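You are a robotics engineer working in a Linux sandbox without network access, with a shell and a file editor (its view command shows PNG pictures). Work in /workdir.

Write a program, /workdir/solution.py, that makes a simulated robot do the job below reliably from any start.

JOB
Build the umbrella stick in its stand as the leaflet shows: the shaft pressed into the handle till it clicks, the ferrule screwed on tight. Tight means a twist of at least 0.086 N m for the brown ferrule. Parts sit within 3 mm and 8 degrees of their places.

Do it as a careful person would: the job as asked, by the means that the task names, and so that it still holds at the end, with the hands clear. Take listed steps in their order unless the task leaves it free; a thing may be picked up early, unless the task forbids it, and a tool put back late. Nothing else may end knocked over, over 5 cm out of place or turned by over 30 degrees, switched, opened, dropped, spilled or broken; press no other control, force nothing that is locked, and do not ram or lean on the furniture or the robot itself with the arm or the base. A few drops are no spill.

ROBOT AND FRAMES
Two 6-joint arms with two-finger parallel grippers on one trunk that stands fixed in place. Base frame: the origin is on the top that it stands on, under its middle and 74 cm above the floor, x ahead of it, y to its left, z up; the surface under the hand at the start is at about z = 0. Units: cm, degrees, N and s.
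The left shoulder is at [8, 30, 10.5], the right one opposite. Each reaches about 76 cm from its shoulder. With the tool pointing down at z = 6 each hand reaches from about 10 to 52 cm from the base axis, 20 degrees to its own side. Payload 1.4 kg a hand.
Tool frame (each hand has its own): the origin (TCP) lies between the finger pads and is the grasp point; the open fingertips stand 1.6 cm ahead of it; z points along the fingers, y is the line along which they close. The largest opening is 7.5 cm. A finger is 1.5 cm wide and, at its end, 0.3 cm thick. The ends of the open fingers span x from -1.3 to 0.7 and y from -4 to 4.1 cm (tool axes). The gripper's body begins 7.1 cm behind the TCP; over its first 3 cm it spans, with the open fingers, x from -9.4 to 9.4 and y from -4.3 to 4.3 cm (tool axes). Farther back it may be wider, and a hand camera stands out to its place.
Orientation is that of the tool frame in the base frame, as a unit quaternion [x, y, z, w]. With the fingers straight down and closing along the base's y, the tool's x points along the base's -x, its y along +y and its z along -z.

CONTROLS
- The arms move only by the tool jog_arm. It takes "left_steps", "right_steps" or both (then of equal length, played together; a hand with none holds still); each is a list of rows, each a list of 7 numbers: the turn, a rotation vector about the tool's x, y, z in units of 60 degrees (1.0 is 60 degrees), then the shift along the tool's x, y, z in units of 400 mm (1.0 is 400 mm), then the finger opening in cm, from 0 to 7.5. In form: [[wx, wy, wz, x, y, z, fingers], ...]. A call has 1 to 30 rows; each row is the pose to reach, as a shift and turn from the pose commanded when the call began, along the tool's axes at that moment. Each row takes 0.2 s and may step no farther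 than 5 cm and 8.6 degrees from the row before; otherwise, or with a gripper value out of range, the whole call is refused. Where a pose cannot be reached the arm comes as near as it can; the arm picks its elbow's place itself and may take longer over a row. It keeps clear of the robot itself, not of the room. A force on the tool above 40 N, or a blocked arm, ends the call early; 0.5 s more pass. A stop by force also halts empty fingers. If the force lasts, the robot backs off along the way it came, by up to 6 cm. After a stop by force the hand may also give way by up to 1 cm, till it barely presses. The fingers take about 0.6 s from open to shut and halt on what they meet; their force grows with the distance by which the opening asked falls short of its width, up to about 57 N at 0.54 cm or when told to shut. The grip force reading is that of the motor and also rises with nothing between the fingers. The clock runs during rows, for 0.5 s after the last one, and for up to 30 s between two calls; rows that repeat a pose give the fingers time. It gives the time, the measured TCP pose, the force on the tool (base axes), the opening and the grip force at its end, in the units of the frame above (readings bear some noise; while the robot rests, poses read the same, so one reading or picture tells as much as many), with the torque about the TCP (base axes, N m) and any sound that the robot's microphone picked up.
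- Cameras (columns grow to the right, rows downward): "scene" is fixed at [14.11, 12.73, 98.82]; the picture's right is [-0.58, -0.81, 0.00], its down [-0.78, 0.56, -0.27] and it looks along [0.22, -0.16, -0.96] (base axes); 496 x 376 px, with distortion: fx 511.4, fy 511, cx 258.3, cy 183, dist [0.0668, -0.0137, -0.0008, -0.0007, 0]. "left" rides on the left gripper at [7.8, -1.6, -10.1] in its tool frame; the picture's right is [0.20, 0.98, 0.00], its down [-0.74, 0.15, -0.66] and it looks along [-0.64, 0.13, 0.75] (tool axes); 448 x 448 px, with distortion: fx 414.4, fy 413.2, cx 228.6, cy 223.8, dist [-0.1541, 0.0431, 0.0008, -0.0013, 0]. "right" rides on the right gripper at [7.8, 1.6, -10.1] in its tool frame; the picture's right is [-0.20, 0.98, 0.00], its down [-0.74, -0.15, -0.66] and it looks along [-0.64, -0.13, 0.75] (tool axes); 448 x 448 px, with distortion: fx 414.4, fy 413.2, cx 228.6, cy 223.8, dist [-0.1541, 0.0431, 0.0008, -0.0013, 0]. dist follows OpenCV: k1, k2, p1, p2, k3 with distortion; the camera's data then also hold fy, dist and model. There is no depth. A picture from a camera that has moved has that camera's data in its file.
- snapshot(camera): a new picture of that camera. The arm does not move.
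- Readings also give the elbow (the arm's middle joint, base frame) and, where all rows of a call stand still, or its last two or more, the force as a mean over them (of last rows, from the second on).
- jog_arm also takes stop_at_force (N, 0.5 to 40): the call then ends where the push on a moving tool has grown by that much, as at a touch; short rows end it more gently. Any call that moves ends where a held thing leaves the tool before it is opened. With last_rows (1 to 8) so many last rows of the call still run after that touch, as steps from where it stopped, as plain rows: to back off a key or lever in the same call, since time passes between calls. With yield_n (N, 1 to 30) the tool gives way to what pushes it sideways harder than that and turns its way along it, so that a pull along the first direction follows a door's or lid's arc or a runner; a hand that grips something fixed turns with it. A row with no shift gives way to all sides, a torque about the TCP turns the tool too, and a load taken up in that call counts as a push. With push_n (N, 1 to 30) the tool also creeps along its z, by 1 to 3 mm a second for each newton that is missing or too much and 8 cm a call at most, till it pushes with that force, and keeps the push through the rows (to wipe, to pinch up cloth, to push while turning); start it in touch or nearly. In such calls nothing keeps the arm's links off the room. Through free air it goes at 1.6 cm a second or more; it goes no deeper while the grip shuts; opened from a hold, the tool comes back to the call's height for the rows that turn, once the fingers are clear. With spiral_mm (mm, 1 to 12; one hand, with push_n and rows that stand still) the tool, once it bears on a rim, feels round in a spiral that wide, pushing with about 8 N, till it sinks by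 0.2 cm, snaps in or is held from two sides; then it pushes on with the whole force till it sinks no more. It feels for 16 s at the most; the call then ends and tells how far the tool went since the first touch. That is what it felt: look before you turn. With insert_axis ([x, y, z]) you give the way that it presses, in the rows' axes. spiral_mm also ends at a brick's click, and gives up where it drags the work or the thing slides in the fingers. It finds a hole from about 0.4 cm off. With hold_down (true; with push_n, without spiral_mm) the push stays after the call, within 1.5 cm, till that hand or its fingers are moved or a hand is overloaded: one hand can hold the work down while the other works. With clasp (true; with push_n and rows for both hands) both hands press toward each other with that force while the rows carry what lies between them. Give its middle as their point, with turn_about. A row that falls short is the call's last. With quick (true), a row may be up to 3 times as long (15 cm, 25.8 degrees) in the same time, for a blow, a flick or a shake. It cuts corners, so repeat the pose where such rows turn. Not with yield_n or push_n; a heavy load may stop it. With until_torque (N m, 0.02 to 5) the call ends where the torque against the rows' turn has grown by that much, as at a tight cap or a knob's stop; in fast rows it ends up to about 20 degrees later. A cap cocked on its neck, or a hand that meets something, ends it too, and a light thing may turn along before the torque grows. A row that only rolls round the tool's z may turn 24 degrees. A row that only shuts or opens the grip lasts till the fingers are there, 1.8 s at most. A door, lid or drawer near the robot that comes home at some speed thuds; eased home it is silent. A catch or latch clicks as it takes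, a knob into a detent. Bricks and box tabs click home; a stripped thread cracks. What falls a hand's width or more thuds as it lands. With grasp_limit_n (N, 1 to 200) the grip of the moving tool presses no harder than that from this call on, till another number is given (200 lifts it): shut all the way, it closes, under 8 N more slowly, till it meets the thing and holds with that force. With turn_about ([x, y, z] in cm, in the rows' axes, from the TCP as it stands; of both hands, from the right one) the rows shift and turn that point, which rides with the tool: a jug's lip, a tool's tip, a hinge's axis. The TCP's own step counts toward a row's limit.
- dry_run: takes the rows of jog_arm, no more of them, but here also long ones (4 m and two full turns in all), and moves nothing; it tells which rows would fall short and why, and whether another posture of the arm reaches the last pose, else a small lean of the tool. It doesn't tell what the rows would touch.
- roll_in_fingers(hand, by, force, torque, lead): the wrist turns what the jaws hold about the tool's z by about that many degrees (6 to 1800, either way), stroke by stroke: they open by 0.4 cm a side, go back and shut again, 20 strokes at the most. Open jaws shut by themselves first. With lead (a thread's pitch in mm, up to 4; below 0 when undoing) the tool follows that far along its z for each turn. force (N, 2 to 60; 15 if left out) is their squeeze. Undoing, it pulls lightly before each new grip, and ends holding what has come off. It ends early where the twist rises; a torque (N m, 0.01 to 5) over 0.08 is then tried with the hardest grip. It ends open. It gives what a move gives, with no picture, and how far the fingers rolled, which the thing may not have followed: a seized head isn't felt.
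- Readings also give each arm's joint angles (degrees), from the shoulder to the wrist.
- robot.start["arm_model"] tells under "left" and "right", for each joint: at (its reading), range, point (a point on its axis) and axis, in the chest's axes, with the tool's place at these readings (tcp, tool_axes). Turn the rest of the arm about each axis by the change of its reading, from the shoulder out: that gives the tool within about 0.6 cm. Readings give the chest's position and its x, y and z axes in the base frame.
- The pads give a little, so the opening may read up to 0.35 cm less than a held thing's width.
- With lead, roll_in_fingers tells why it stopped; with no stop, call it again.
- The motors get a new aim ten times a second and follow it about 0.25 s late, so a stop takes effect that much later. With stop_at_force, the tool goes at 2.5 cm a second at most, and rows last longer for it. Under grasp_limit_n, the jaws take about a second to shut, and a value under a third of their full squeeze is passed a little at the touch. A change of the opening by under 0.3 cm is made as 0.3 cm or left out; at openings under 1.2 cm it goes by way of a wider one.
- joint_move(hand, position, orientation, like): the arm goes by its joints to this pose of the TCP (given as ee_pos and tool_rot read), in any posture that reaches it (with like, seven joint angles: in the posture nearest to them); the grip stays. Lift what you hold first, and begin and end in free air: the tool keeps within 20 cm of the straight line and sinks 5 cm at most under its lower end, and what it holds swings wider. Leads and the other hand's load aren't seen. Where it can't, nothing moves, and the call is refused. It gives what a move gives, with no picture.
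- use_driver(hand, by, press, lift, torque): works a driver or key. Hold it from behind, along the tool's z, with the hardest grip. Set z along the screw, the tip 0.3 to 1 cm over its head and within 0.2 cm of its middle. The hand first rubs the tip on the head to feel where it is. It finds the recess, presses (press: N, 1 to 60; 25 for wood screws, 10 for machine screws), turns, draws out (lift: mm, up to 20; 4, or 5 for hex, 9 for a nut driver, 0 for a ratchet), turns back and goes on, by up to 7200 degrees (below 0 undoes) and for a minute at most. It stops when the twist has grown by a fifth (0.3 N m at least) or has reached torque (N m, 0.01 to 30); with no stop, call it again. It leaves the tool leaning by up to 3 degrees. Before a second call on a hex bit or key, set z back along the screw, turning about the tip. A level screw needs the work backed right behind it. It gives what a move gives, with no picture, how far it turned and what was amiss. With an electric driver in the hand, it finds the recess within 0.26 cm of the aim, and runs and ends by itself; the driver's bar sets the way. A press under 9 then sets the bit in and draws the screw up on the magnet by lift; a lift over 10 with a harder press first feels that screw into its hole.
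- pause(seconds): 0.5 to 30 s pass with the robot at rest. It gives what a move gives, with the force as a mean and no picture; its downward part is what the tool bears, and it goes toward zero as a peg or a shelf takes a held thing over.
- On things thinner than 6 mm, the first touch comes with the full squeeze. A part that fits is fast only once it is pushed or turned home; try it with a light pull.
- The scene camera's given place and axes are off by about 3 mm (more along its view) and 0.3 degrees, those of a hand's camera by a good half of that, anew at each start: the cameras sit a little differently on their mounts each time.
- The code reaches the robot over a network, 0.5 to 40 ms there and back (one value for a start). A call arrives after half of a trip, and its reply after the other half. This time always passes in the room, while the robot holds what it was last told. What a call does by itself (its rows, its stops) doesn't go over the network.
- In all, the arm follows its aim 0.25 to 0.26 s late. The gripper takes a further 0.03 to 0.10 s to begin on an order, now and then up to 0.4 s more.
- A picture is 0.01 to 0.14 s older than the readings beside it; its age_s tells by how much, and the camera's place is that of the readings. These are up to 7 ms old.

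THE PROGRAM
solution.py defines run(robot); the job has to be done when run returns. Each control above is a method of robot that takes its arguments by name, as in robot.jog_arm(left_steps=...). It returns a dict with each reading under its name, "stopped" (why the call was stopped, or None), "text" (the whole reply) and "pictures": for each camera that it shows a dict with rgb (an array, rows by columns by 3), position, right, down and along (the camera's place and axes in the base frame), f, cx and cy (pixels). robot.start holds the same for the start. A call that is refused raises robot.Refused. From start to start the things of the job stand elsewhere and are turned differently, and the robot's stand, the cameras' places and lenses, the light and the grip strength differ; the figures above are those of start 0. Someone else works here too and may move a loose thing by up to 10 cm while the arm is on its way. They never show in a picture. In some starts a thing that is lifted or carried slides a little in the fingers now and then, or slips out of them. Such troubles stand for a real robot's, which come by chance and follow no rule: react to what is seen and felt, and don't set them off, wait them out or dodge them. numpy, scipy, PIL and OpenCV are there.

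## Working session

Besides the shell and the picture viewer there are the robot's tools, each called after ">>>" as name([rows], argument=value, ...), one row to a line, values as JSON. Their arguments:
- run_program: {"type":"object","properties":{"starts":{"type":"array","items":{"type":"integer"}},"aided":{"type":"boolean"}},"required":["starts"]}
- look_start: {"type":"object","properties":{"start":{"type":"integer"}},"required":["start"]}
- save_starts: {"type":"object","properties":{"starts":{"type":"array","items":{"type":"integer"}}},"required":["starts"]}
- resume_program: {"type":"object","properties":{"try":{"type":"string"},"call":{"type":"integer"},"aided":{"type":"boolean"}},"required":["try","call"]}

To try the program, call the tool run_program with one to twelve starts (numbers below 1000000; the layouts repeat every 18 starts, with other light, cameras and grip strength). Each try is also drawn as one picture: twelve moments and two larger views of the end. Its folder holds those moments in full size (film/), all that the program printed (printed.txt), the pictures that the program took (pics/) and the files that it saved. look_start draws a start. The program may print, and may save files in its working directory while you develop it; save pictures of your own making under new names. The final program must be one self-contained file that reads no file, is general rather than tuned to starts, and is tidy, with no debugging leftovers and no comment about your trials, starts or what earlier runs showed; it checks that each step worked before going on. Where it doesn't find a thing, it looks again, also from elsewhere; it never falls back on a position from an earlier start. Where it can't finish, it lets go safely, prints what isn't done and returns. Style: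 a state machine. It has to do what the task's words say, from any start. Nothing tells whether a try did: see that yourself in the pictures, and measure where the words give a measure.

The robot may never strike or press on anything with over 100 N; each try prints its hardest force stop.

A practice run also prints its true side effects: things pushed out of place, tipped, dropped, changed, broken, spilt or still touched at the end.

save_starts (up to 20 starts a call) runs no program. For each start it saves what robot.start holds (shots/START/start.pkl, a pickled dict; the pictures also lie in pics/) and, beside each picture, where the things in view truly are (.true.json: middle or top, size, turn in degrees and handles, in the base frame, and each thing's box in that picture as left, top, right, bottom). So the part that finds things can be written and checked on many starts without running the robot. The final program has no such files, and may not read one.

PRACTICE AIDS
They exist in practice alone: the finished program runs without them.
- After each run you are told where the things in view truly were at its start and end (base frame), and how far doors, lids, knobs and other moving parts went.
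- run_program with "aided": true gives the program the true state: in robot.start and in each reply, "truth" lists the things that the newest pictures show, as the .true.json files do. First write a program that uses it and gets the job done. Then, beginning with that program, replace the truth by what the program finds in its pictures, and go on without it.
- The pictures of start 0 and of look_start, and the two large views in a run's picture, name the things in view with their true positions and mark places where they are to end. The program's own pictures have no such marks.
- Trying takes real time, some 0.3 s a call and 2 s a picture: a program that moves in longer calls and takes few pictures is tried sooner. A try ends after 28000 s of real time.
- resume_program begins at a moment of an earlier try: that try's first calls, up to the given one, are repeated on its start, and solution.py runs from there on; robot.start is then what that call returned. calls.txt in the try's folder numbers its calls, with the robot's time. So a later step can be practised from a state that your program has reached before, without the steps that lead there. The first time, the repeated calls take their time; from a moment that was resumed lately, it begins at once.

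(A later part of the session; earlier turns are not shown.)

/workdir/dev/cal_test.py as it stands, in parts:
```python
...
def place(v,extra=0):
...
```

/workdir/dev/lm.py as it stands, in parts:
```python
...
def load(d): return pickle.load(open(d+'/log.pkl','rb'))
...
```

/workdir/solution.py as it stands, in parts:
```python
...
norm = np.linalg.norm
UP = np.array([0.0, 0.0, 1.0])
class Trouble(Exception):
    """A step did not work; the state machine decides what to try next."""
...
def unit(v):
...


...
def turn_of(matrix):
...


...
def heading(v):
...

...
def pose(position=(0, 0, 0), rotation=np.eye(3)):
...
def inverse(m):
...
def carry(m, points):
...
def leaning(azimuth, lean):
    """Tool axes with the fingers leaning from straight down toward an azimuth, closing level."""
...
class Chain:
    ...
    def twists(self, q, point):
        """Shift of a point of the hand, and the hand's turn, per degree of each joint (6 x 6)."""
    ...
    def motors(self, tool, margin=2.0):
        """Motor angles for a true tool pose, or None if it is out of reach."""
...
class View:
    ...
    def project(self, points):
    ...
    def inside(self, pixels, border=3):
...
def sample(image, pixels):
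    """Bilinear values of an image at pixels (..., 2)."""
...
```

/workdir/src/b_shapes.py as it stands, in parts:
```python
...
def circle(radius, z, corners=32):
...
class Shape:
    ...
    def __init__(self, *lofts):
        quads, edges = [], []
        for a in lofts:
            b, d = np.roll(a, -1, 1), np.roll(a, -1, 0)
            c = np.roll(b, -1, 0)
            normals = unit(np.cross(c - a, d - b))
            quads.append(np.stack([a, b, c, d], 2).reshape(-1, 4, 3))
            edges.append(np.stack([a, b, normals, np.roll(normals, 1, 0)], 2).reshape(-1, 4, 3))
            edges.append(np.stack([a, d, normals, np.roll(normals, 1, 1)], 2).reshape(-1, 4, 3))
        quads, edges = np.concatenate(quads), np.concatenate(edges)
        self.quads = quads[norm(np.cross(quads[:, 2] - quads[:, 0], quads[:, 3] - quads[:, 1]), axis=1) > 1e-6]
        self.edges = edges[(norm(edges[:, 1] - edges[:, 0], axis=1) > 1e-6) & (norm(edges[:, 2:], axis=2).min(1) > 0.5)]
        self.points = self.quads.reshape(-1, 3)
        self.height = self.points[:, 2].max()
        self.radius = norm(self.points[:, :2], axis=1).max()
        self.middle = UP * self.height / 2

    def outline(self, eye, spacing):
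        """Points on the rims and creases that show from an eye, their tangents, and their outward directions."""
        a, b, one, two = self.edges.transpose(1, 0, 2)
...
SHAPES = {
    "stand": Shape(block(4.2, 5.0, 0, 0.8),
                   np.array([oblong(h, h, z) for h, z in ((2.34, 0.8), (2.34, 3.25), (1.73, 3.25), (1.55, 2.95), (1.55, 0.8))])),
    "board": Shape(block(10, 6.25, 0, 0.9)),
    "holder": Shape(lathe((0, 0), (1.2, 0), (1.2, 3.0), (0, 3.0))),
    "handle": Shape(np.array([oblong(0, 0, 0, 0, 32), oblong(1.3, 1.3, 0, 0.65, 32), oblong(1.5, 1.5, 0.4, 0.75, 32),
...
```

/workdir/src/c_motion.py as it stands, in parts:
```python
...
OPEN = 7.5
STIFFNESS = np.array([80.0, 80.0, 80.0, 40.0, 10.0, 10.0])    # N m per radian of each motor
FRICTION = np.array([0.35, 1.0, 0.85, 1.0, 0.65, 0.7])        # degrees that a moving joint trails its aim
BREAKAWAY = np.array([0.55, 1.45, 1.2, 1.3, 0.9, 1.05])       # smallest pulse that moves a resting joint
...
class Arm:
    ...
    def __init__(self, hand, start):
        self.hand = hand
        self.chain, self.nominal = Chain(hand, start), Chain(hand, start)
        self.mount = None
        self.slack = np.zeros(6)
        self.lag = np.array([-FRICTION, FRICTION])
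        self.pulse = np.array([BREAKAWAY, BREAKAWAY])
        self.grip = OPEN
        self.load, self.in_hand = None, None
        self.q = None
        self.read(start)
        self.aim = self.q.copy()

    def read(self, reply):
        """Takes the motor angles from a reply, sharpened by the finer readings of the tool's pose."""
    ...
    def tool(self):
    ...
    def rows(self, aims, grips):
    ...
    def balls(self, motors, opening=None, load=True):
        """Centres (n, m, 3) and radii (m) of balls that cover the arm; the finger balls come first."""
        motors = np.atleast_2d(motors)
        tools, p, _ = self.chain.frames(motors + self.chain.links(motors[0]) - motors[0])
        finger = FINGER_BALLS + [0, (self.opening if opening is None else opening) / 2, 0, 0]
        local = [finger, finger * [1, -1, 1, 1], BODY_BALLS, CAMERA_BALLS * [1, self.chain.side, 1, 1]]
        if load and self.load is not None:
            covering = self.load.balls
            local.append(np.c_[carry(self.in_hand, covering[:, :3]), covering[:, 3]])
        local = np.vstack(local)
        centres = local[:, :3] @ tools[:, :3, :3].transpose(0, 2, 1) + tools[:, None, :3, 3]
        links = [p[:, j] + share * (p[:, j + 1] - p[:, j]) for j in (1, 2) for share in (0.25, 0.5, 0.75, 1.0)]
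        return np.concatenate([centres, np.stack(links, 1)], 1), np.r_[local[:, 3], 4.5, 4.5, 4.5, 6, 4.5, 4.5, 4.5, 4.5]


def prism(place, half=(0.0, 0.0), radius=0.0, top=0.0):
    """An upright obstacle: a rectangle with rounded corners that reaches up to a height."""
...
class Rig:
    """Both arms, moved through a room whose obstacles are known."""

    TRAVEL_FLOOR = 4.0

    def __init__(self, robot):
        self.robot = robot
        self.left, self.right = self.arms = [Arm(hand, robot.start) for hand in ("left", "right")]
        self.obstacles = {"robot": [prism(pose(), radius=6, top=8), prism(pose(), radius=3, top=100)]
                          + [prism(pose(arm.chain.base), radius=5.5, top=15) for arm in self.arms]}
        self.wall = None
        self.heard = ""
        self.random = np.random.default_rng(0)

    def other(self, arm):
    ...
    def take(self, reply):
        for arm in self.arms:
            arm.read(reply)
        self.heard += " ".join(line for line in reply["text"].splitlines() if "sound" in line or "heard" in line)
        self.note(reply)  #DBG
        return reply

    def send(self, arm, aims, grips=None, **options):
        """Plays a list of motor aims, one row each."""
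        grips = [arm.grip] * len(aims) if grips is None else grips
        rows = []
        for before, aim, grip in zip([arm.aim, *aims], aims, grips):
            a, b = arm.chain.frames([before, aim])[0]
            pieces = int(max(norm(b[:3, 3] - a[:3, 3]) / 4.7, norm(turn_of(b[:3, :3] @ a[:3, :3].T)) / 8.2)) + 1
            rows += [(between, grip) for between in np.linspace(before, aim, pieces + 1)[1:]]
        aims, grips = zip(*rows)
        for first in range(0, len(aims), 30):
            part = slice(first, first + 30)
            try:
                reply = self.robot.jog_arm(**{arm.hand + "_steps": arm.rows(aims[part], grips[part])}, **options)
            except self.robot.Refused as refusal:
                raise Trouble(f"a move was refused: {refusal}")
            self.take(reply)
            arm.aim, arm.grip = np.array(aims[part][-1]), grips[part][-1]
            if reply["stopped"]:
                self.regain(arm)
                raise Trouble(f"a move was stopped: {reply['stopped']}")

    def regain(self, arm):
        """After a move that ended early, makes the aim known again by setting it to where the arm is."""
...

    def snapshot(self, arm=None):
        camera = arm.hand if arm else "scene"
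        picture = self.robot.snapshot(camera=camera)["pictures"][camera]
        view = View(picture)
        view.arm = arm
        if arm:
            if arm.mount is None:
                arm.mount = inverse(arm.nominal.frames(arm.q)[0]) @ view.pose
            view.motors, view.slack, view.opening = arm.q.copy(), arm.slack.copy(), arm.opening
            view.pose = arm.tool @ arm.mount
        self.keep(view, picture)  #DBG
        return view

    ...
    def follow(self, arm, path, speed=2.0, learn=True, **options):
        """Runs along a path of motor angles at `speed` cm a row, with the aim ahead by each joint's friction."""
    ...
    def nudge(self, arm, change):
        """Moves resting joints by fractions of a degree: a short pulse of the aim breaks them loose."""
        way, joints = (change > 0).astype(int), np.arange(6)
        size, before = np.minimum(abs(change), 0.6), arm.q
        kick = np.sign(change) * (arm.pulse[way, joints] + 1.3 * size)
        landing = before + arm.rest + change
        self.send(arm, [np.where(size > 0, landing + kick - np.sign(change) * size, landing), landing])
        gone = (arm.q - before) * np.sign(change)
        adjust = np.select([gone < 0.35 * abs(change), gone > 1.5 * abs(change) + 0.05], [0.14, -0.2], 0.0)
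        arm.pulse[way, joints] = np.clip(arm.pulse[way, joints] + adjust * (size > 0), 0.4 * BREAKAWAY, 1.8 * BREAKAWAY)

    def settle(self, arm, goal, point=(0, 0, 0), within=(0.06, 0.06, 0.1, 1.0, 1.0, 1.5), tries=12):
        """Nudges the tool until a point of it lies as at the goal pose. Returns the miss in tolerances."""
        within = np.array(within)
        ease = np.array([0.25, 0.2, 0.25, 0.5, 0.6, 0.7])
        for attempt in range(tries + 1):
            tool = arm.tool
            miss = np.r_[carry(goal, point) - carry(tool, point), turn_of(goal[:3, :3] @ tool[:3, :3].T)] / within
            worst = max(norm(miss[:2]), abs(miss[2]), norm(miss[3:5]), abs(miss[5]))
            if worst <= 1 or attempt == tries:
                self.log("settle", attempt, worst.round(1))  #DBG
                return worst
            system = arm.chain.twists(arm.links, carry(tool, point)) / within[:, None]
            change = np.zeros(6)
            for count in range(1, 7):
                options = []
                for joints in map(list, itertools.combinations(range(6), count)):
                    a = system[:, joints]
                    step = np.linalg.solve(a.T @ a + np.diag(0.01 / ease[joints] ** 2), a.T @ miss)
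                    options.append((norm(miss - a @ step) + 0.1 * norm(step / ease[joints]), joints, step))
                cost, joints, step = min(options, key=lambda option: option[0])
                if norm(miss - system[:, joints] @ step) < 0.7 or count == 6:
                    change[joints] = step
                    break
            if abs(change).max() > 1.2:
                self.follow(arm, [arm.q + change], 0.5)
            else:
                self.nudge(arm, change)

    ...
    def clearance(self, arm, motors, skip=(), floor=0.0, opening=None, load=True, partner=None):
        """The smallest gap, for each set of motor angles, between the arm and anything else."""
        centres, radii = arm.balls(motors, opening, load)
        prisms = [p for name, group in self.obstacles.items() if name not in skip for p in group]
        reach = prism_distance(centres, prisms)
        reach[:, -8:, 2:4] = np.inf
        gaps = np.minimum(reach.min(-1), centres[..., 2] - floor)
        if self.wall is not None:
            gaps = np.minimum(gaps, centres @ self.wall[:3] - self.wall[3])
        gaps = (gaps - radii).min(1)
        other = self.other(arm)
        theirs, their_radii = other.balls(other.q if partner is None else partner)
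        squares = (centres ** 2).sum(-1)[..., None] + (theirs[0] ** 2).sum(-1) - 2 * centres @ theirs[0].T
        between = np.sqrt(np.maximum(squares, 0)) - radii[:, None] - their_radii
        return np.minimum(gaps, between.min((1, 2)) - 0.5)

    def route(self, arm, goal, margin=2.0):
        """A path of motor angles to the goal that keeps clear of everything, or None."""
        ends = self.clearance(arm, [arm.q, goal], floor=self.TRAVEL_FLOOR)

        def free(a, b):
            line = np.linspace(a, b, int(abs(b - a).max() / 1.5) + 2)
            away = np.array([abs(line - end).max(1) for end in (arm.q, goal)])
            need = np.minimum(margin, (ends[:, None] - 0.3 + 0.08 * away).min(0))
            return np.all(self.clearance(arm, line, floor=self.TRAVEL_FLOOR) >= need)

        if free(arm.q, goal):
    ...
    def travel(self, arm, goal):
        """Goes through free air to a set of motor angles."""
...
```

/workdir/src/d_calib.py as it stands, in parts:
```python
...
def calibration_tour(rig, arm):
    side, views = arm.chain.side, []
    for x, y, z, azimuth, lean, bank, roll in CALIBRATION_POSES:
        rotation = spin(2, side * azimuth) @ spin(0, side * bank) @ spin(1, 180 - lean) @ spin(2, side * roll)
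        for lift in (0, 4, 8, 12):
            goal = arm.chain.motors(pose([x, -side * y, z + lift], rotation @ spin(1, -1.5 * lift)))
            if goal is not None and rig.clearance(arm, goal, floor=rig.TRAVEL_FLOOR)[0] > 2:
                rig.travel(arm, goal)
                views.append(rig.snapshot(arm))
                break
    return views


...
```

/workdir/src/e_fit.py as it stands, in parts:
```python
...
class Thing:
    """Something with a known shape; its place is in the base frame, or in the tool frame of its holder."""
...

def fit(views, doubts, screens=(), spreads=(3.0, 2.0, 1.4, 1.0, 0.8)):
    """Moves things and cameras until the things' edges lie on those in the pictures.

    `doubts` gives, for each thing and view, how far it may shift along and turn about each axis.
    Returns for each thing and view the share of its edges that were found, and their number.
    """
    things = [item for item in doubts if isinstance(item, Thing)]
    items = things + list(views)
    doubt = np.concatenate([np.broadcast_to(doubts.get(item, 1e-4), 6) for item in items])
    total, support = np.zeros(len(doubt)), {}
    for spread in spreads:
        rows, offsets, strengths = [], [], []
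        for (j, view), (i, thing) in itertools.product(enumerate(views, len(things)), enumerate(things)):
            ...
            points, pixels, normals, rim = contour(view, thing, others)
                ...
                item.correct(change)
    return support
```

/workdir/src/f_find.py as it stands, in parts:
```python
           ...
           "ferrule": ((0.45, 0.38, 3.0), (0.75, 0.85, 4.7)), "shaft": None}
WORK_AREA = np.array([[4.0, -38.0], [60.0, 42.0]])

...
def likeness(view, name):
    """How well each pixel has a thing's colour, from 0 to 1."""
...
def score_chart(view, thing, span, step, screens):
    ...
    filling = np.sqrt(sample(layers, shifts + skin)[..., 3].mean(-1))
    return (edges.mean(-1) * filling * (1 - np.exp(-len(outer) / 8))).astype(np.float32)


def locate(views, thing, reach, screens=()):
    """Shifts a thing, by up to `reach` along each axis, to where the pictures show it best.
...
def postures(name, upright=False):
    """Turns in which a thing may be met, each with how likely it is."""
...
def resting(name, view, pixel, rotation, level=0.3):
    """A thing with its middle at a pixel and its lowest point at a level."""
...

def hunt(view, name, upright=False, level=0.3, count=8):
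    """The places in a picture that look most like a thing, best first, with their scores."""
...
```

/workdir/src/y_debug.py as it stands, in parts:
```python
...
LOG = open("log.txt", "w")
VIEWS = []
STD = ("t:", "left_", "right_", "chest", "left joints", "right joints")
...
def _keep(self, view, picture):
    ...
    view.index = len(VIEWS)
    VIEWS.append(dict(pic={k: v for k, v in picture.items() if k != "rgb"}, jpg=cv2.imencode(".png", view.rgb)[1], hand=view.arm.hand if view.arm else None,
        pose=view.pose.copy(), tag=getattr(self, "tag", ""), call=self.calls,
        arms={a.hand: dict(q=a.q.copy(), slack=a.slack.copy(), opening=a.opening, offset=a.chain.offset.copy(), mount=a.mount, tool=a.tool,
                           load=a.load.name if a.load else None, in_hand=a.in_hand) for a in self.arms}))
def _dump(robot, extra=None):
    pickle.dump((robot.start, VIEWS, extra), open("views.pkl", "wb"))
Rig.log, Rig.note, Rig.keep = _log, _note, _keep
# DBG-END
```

```bash
cd /workdir
python3 - <<'E'
s=open('src/c_motion.py').read()
s=s.replace('''            if reply["stopped"]:
                self.regain(arm)
                raise Trouble(f"a move was stopped: {reply['stopped']}")
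''','''            if reply["stopped"] or "out of reach" in reply["text"]:
                self.regain(arm)
                raise Trouble(f"a move ended early: {reply['stopped'] or 'out of reach'}")
''')
s=s.replace('''        view.arm = arm
''','''        view.arm, view.tint = arm, self.tints.get(camera, view.tint)
        view.tools = {a.hand: a.tool for a in self.arms}
        view.openings = {a.hand: a.opening for a in self.arms}
''').replace("view.motors, view.slack, view.opening = arm.q.copy(), arm.slack.copy(), arm.opening","view.motors, view.slack = arm.q.copy(), arm.slack.copy()")
s=s.replace('''        self.heard = ""
''','''        self.heard, self.tints, self.travel_floor = "", {}, 7.0
''').replace('''    TRAVEL_FLOOR = 4.0

''','').replace("self.TRAVEL_FLOOR","self.travel_floor")
s=s.replace('''        self.heard += " ".join(line for line in reply["text"].splitlines() if "sound" in line or "heard" in line)
''','''        self.heard += " ".join(line for line in reply["text"].splitlines() if "sound" in line or "heard" in line)
''')
s=s.replace("covering = self.load.balls\n            local.append(np.c_[carry(self.in_hand, covering[:, :3]), covering[:, 3]])","covering = self.load.shape.balls\n            local.append(np.c_[carry(self.load.place, covering[:, :3]), covering[:, 3]])")
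s=s.replace("self.load, self.in_hand = None, None","self.load = None")
s=s.replace('''            gaps = np.minimum(gaps, centres @ self.wall[:3] - self.wall[3])
''','''            frame, half_width = self.wall
            local = carry(inverse(frame), centres)
            gaps = np.minimum(gaps, np.maximum(local[..., 2], abs(local[..., 0]) - half_width))
''')
s=s.replace('''        gone = (arm.q - before) * np.sign(change)
''','''        gone = (arm.q - before) * np.sign(change)
        NUDGES.append((arm.hand, before, change, kick, arm.rest, arm.q - before))  #DBG
''')
s=s.replace('''    def settle(self, arm, goal, point=(0, 0, 0), within=(0.06, 0.06, 0.1, 1.0, 1.0, 1.5), tries=12):
        """Nudges the tool until a point of it lies as at the goal pose. Returns the miss in tolerances."""
        within = np.array(within)
''','''    def settle(self, arm, goal, point=(0, 0, 0), within=(0.1, 0.1, 1.5, 2.0), course=UP, tries=12):
        """Nudges the tool until a point of it lies as at the goal pose. Returns the miss in tolerances.

        `within` allows a miss beside a course, in height, in tilt and in heading.
        """
        gauge = np.diag(1 / np.repeat(within, (2, 1, 2, 1)))
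        gauge[:2, 2] = -course[:2] / course[2] / within[0]
''').replace("miss = np.r_[carry(goal, point) - carry(tool, point), turn_of(goal[:3, :3] @ tool[:3, :3].T)] / within","miss = gauge @ np.r_[carry(goal, point) - carry(tool, point), turn_of(goal[:3, :3] @ tool[:3, :3].T)]")
s=s.replace("system = arm.chain.twists(arm.links, carry(tool, point)) / within[:, None]","system = gauge @ arm.chain.twists(arm.links, carry(tool, point))")
s=s.replace('''                self.log("settle", attempt, worst.round(1))  #DBG''','''                self.log("settle", attempt, worst.round(1)) if worst > 1 or attempt > 7 else None  #DBG''')
s=s.replace('''STIFFNESS = np.array([80.0, 80.0, 80.0, 40.0, 10.0, 10.0])    # N m per radian of each motor
''','')
open('src/c_motion.py','w').write(s)
s=open('src/d_calib.py').read().replace("rig.TRAVEL_FLOOR","rig.travel_floor")
s+='''

def find_leaflet(spots, random):
    """The frame of the leaflet's face (z toward the robot, x level) and half its width, or None."""
    spots = spots[(spots[:, 2] > 3) & (spots[:, 0] > 42) & (spots[:, 0] < 80)]
    if len(spots) < 100:
        return None
    trios = spots[random.integers(len(spots), size=(150, 3))]
    normals = unit(np.cross(trios[:, 1] - trios[:, 0], trios[:, 2] - trios[:, 0]))
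    near = (abs(spots @ normals.T - np.sum(trios[:, 0] * normals, 1)) < 0.4) & (norm(normals, axis=1) > 0.5)
    face = spots[near[:, near.sum(0).argmax()]]
    normal = np.linalg.svd(face - face.mean(0), full_matrices=False)[2][2]
    normal *= -np.sign(normal[0])
    level = unit(np.cross(UP, normal))
    low, high = np.percentile((face - face.mean(0)) @ level, [0.3, 99.7])
    return pose(face.mean(0) + level * (low + high) / 2, np.c_[level, np.cross(normal, level), normal]), (high - low) / 2 + 5
'''
open('src/d_calib.py','w').write(s)
s=open('src/b_shapes.py').read()
s=s.replace('''        self.middle = UP * self.height / 2
''','''        self.middle = UP * self.height / 2
        size = max(self.radius, 0.6)
        self.balls = np.array([(0, 0, z, size) for z in np.linspace(0, self.height, int(self.height / size) + 3)[1:-1]])
''')
open('src/b_shapes.py','w').write(s)
s=open('src/y_debug.py').read()
s=s.replace("VIEWS = []","VIEWS, NUDGES, FITS = [], [], []").replace("in_hand=a.in_hand","in_hand=a.load.place.copy() if a.load else None")
s=s.replace('pickle.dump((robot.start, VIEWS, extra)','pickle.dump((robot.start, VIEWS, dict(extra or {}, nudges=NUDGES, fits=FITS))')
s=s.replace('cv2.imencode(".png", view.rgb)[1]','cv2.imencode(".png", view.rgb)[1], tint=view.tint, truth=getattr(self, "truth", None)')
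s=s.replace("Rig.log, Rig.note","""def _record(label, views, things):
    FITS.append((label, [(v.index, v.pose.copy(), {h: t.copy() for h, t in v.tools.items()}) for v in views],
                 [(t.name, t.place.copy(), t.holder.hand if t.holder else None) for t in things]))
    return len(FITS) - 1
Rig.log, Rig.note""")
open('src/y_debug.py','w').write(s)

s=open('src/f_find.py').read()
s=s.replace('''    return (edges.mean(-1) * filling * (1 - np.exp(-len(outer) / 8))).astype(np.float32)
''','''    sides = np.maximum(normals[outer] @ circle(1, 0, 6)[:, :2].T - 0.3, 0)
    all_round = np.exp(np.log((edges @ sides + 0.4) / (sides.sum(0) + 1)).mean(-1))
    return (np.sqrt(edges.mean(-1) * all_round) * filling * (1 - np.exp(-len(outer) / 8))).astype(np.float32)
''')
a=s.index("def hunt(")
s=s[:a]+'''def shadowed(view, points, balls):
    """Which points a camera cannot see for some balls."""
    centres, radii = balls
    sights, lengths = unit(points - view.eye), norm(points - view.eye, axis=-1)
    along = sights @ (centres - view.eye).T
    return np.any((norm(centres - view.eye, axis=1) ** 2 - along ** 2 < radii ** 2) & (along < lengths[..., None]), -1)


def blobs(view, name, allowed, level=0.3, count=8):
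    """Pixels in the middle of patches that have a thing's colour and size, the clearest first."""
    shape, ((x0, y0), (x1, y1)) = SHAPES[name], WORK_AREA
    grid = np.mgrid[x0:x1:0.2, y0:y1:0.2, 0:1].transpose(1, 2, 3, 0)[:, :, 0] + UP * (level + shape.height / 2)
    pixels = view.project(grid)
    chart, size = sample(likeness(view, name), pixels) * view.inside(pixels), 3 * shape.radius
    core = cv2.GaussianBlur(chart, (0, 0), size)
    around = [np.roll(core, step, (0, 1)) for step in np.round(circle(3.2 * size, 0, 8)[:, :2]).astype(int)]
    strength = core - (np.sort(around, 0)[-2] if size < 8 else 0)
    peaks = np.argwhere((strength == cv2.dilate(strength, np.ones((int(size) * 4 + 1,) * 2))) & (strength > 0.01))
    peaks = peaks[allowed(grid[tuple(peaks.T)]) & view.inside(pixels[tuple(peaks.T)])] if len(peaks) else peaks
    return [pixels[i, j] for i, j in sorted(peaks, key=lambda peak: -strength[tuple(peak)])[:count]]


def hunt(view, name, allowed, upright=False, level=0.3, count=8):
    """The places in a picture that look most like a thing, best first, with their scores."""
    found, reach = [], 0.5 + 0.25 * SHAPES[name].radius
    for pixel in blobs(view, name, allowed, level, count):
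        options = [(resting(name, view, pixel, rotation, level), weight) for rotation, weight in postures(name, upright)]
        options = [(weight * locate([view], thing, (reach, reach, 0))[0], thing) for thing, weight in options]
        found.append(max(options, key=lambda option: option[0]))
    return sorted(found, key=lambda option: -option[0])


def examine(views, name, middle, reach=(0.9, 0.9, 0.9), screens=()):
    """The pose in which a part near a point best explains some pictures, and its score."""
    shape, options = SHAPES[name], []
    for rotation, weight in postures(name):
        if weight < 1 and max(option[0] for option in options) > SURE:
            break
        thing = Thing(name, pose(middle - rotation @ shape.middle, rotation))
        options.append((weight * locate(views, thing, reach, screens)[0], weight, thing))
    results = []
    for _, weight, thing in sorted(options, key=lambda option: -option[0])[:3]:
        tilt = 4 if weight == 1 and shape.height > shape.radius * 1.5 else 12
        fit(views, {thing: [0.3, 0.3, 0.3, tilt, tilt, 12], **{view: VIEW_DOUBT for view in views}}, screens, keep=False)
        scores = [locate([view], Thing(name, thing.place), (0.08, 0.08, 0.08), screens) for view in views]
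        scores = [score for score, used in scores if used]
        results.append((np.sqrt(weight) * np.mean(scores or 0), thing))
    return max(results, key=lambda result: result[0])
'''
s=s.replace("WORK_AREA = ","SURE = 0.6\nVIEW_DOUBT = np.repeat([0.06, 0.1], 3)\nWORK_AREA = ")
open('src/f_find.py','w').write(s)
s=open('src/e_fit.py').read()
s=s.replace("spreads=(3.0, 2.0, 1.4, 1.0, 0.8)):","spreads=(3.0, 2.0, 1.4, 1.0, 0.8), keep=True):")
s=s.replace("    total, support = np.zeros(len(doubt)), {}\n","    total, support = np.zeros(len(doubt)), {}\n    before = [(view.pose, dict(view.tools)) for view in views]\n")
s=s.replace("    return support\n","    if not keep:\n        for view, (view.pose, view.tools) in zip(views, before):\n            pass\n    return support\n".replace("        for view, (view.pose, view.tools) in zip(views, before):\n            pass\n","        for view, old in zip(views, before):\n            view.pose, view.tools = old\n"))
open('src/e_fit.py','w').write(s)
E
cat > dev/t6.py <<'E'
def run(robot):
    rig=Rig(robot);T={t['name']:t for t in robot.start['truth']};X=dict(T=T)
    try: body(robot,rig,T,X)
    finally: _dump(robot,X)
def body(robot,rig,T,X):
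    for n,t in T.items():
        if 'shell' not in n: rig.obstacles[n]=[prism(pose(t['centre']),radius=t['size'][0]*.6+.3,top=t['foot_top_z'][1])]
    for arm in rig.arms:
        p=arm.tool[:3,3];rig.follow(arm,[arm.chain.motors(pose([p[0],p[1],z],leaning(0,np.interp(z,[13,16,25],[0,14,40]))),-3) for z in np.linspace(p[2]+1,25,12)],1.5);rig.regain(arm)
    park=lambda arm:rig.travel(arm,arm.chain.motors(pose([22,-44*arm.chain.side,26],leaning(-42*arm.chain.side,30))))
    for arm in rig.arms: park(arm)
    rig.snapshot()
    views=[];rig.tag='cal'
    for arm in rig.arms: views+=calibration_tour(rig,arm);park(arm)
    rig.tag='near'
    for arm in rig.arms:
        s=arm.chain.side
        for x,y,az in ((17,12,70),(22,3,85)):
            try: rig.travel(arm,arm.chain.motors(pose([x,-s*y,14],leaning(az*s,3))));rig.snapshot(arm)
            except Trouble as e: rig.log(e)
        park(arm)
    R=np.random.default_rng(int(abs(robot.start['left_ee_pos'][0])*1000));D=X['dry']=[]
    def dry(arm,q):
        r=robot.dry_run(**{arm.hand+'_steps':arm.rows([q],[7.5])});D.append((arm.hand,q,rig.other(arm).q.copy(),r['text']))
    arm=rig.right
    n=0
    while n<25:
        p=np.array([R.uniform(6,30),R.uniform(-30,8),R.uniform(1,12)]);q=arm.chain.motors(pose(p,leaning(heading(p-arm.chain.base)+R.normal()*25,R.uniform(5,58))))
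        if q is not None and -1<rig.clearance(arm,q,floor=-9,skip=list(T))[0]<6: dry(arm,q);n+=1
    rig.travel(rig.left,rig.left.chain.motors(pose([30,0,23],leaning(-50,36))));n=0
    while n<25:
        p=np.array([R.uniform(16,34),R.uniform(-18,-2),R.uniform(12,26)]);q=arm.chain.motors(pose(p,leaning(50+R.normal()*15,R.uniform(30,62))))
        if q is not None and 0<rig.clearance(arm,q,floor=-9,skip=list(T))[0]<7: dry(arm,q);n+=1
E
cat src/[a-f]_*.py src/y_debug.py dev/t6.py > solution.py; python3 - <<'E'
s=open('/workdir/dev/mock.py').read()
s=s.replace("    def snapshot","    def dry_run(s,**k): return dict(text='')\n    def snapshot")
open('/workdir/dev/mock.py','w').write(s)
E
python3 dev/mock.py 14; cat /tmp/mock/log.txt
```

```text
105.50000000000084 21
```

```bash
cd /workdir && ls -la . src dev && wc -l src/* dev/*.py
```

```text
.:
total 100
drwxr-xr-x  9 agent agent  4096 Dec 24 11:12 .
drwxr-xr-x 22 root  root   4096 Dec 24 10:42 ..
drwxr-xr-x  2 agent agent  4096 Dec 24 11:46 dev
drwxr-xr-x  2 agent agent  4096 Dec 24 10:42 pics
drwxr-xr-x 15 agent agent  4096 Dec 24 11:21 runs
drwxr-xr-x 28 agent agent  4096 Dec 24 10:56 shots
-rw-r--r--  1 agent agent 58930 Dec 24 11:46 solution.py
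drwxr-xr-x  2 agent agent  4096 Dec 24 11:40 src
drwxr-xr-x  3 agent agent  4096 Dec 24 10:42 start0
drwxr-xr-x  2 agent agent  4096 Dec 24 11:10 v

dev:
total 88
drwxr-xr-x 2 agent agent 4096 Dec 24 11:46 .
drwxr-xr-x 9 agent agent 4096 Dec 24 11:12 ..
-rw-r--r-- 1 agent agent 3909 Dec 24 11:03 ba.py
-rw-r--r-- 1 agent agent 3801 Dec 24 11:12 cal_test.py
-rw-r--r-- 1 agent agent 6311 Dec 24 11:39 env.py
-rw-r--r-- 1 agent agent 1220 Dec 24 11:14 fing.py
-rw-r--r-- 1 agent agent 2039 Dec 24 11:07 fit.py
-rw-r--r-- 1 agent agent 2788 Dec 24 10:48 kin0.py
-rw-r--r-- 1 agent agent 4442 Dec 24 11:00 kin1.py
-rw-r--r-- 1 agent agent  790 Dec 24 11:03 lm.py
-rw-r--r-- 1 agent agent 2457 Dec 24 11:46 mock.py
-rw-r--r-- 1 agent agent  707 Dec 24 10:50 mont.py
-rw-r--r-- 1 agent agent 1134 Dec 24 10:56 plot.py
-rw-r--r-- 1 agent agent  807 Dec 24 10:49 t1.py
-rw-r--r-- 1 agent agent 1033 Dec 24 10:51 t2.py
-rw-r--r-- 1 agent agent  911 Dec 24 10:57 t3.py
-rw-r--r-- 1 agent agent 1522 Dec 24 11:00 t4.py
-rw-r--r-- 1 agent agent 2270 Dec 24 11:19 t5.py
-rw-r--r-- 1 agent agent 1955 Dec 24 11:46 t6.py
-rw-r--r-- 1 agent agent 3073 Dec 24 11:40 tune_shape.py

src:
total 80
drwxr-xr-x 2 agent agent  4096 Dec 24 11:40 .
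drwxr-xr-x 9 agent agent  4096 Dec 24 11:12 ..
-rw-r--r-- 1 agent agent  9610 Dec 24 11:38 a_base.py
-rw-r--r-- 1 agent agent  6954 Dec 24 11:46 b_shapes.py
-rw-r--r-- 1 agent agent 16894 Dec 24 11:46 c_motion.py
-rw-r--r-- 1 agent agent  6654 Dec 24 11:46 d_calib.py
-rw-r--r-- 1 agent agent  6093 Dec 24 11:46 e_fit.py
-rw-r--r-- 1 agent agent  9034 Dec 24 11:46 f_find.py
-rw-r--r-- 1 agent agent  1736 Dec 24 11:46 y_debug.py
  239 src/a_base.py
  119 src/b_shapes.py
  318 src/c_motion.py
  114 src/d_calib.py
  109 src/e_fit.py
  165 src/f_find.py
   30 src/y_debug.py
   63 dev/ba.py
   62 dev/cal_test.py
  104 dev/env.py
   17 dev/fing.py
   34 dev/fit.py
   55 dev/kin0.py
   70 dev/kin1.py
   11 dev/lm.py
   36 dev/mock.py
   13 dev/mont.py
   17 dev/plot.py
   15 dev/t1.py
   22 dev/t2.py
   17 dev/t3.py
   32 dev/t4.py
   39 dev/t5.py
   33 dev/t6.py
   49 dev/tune_shape.py
 1783 total
```

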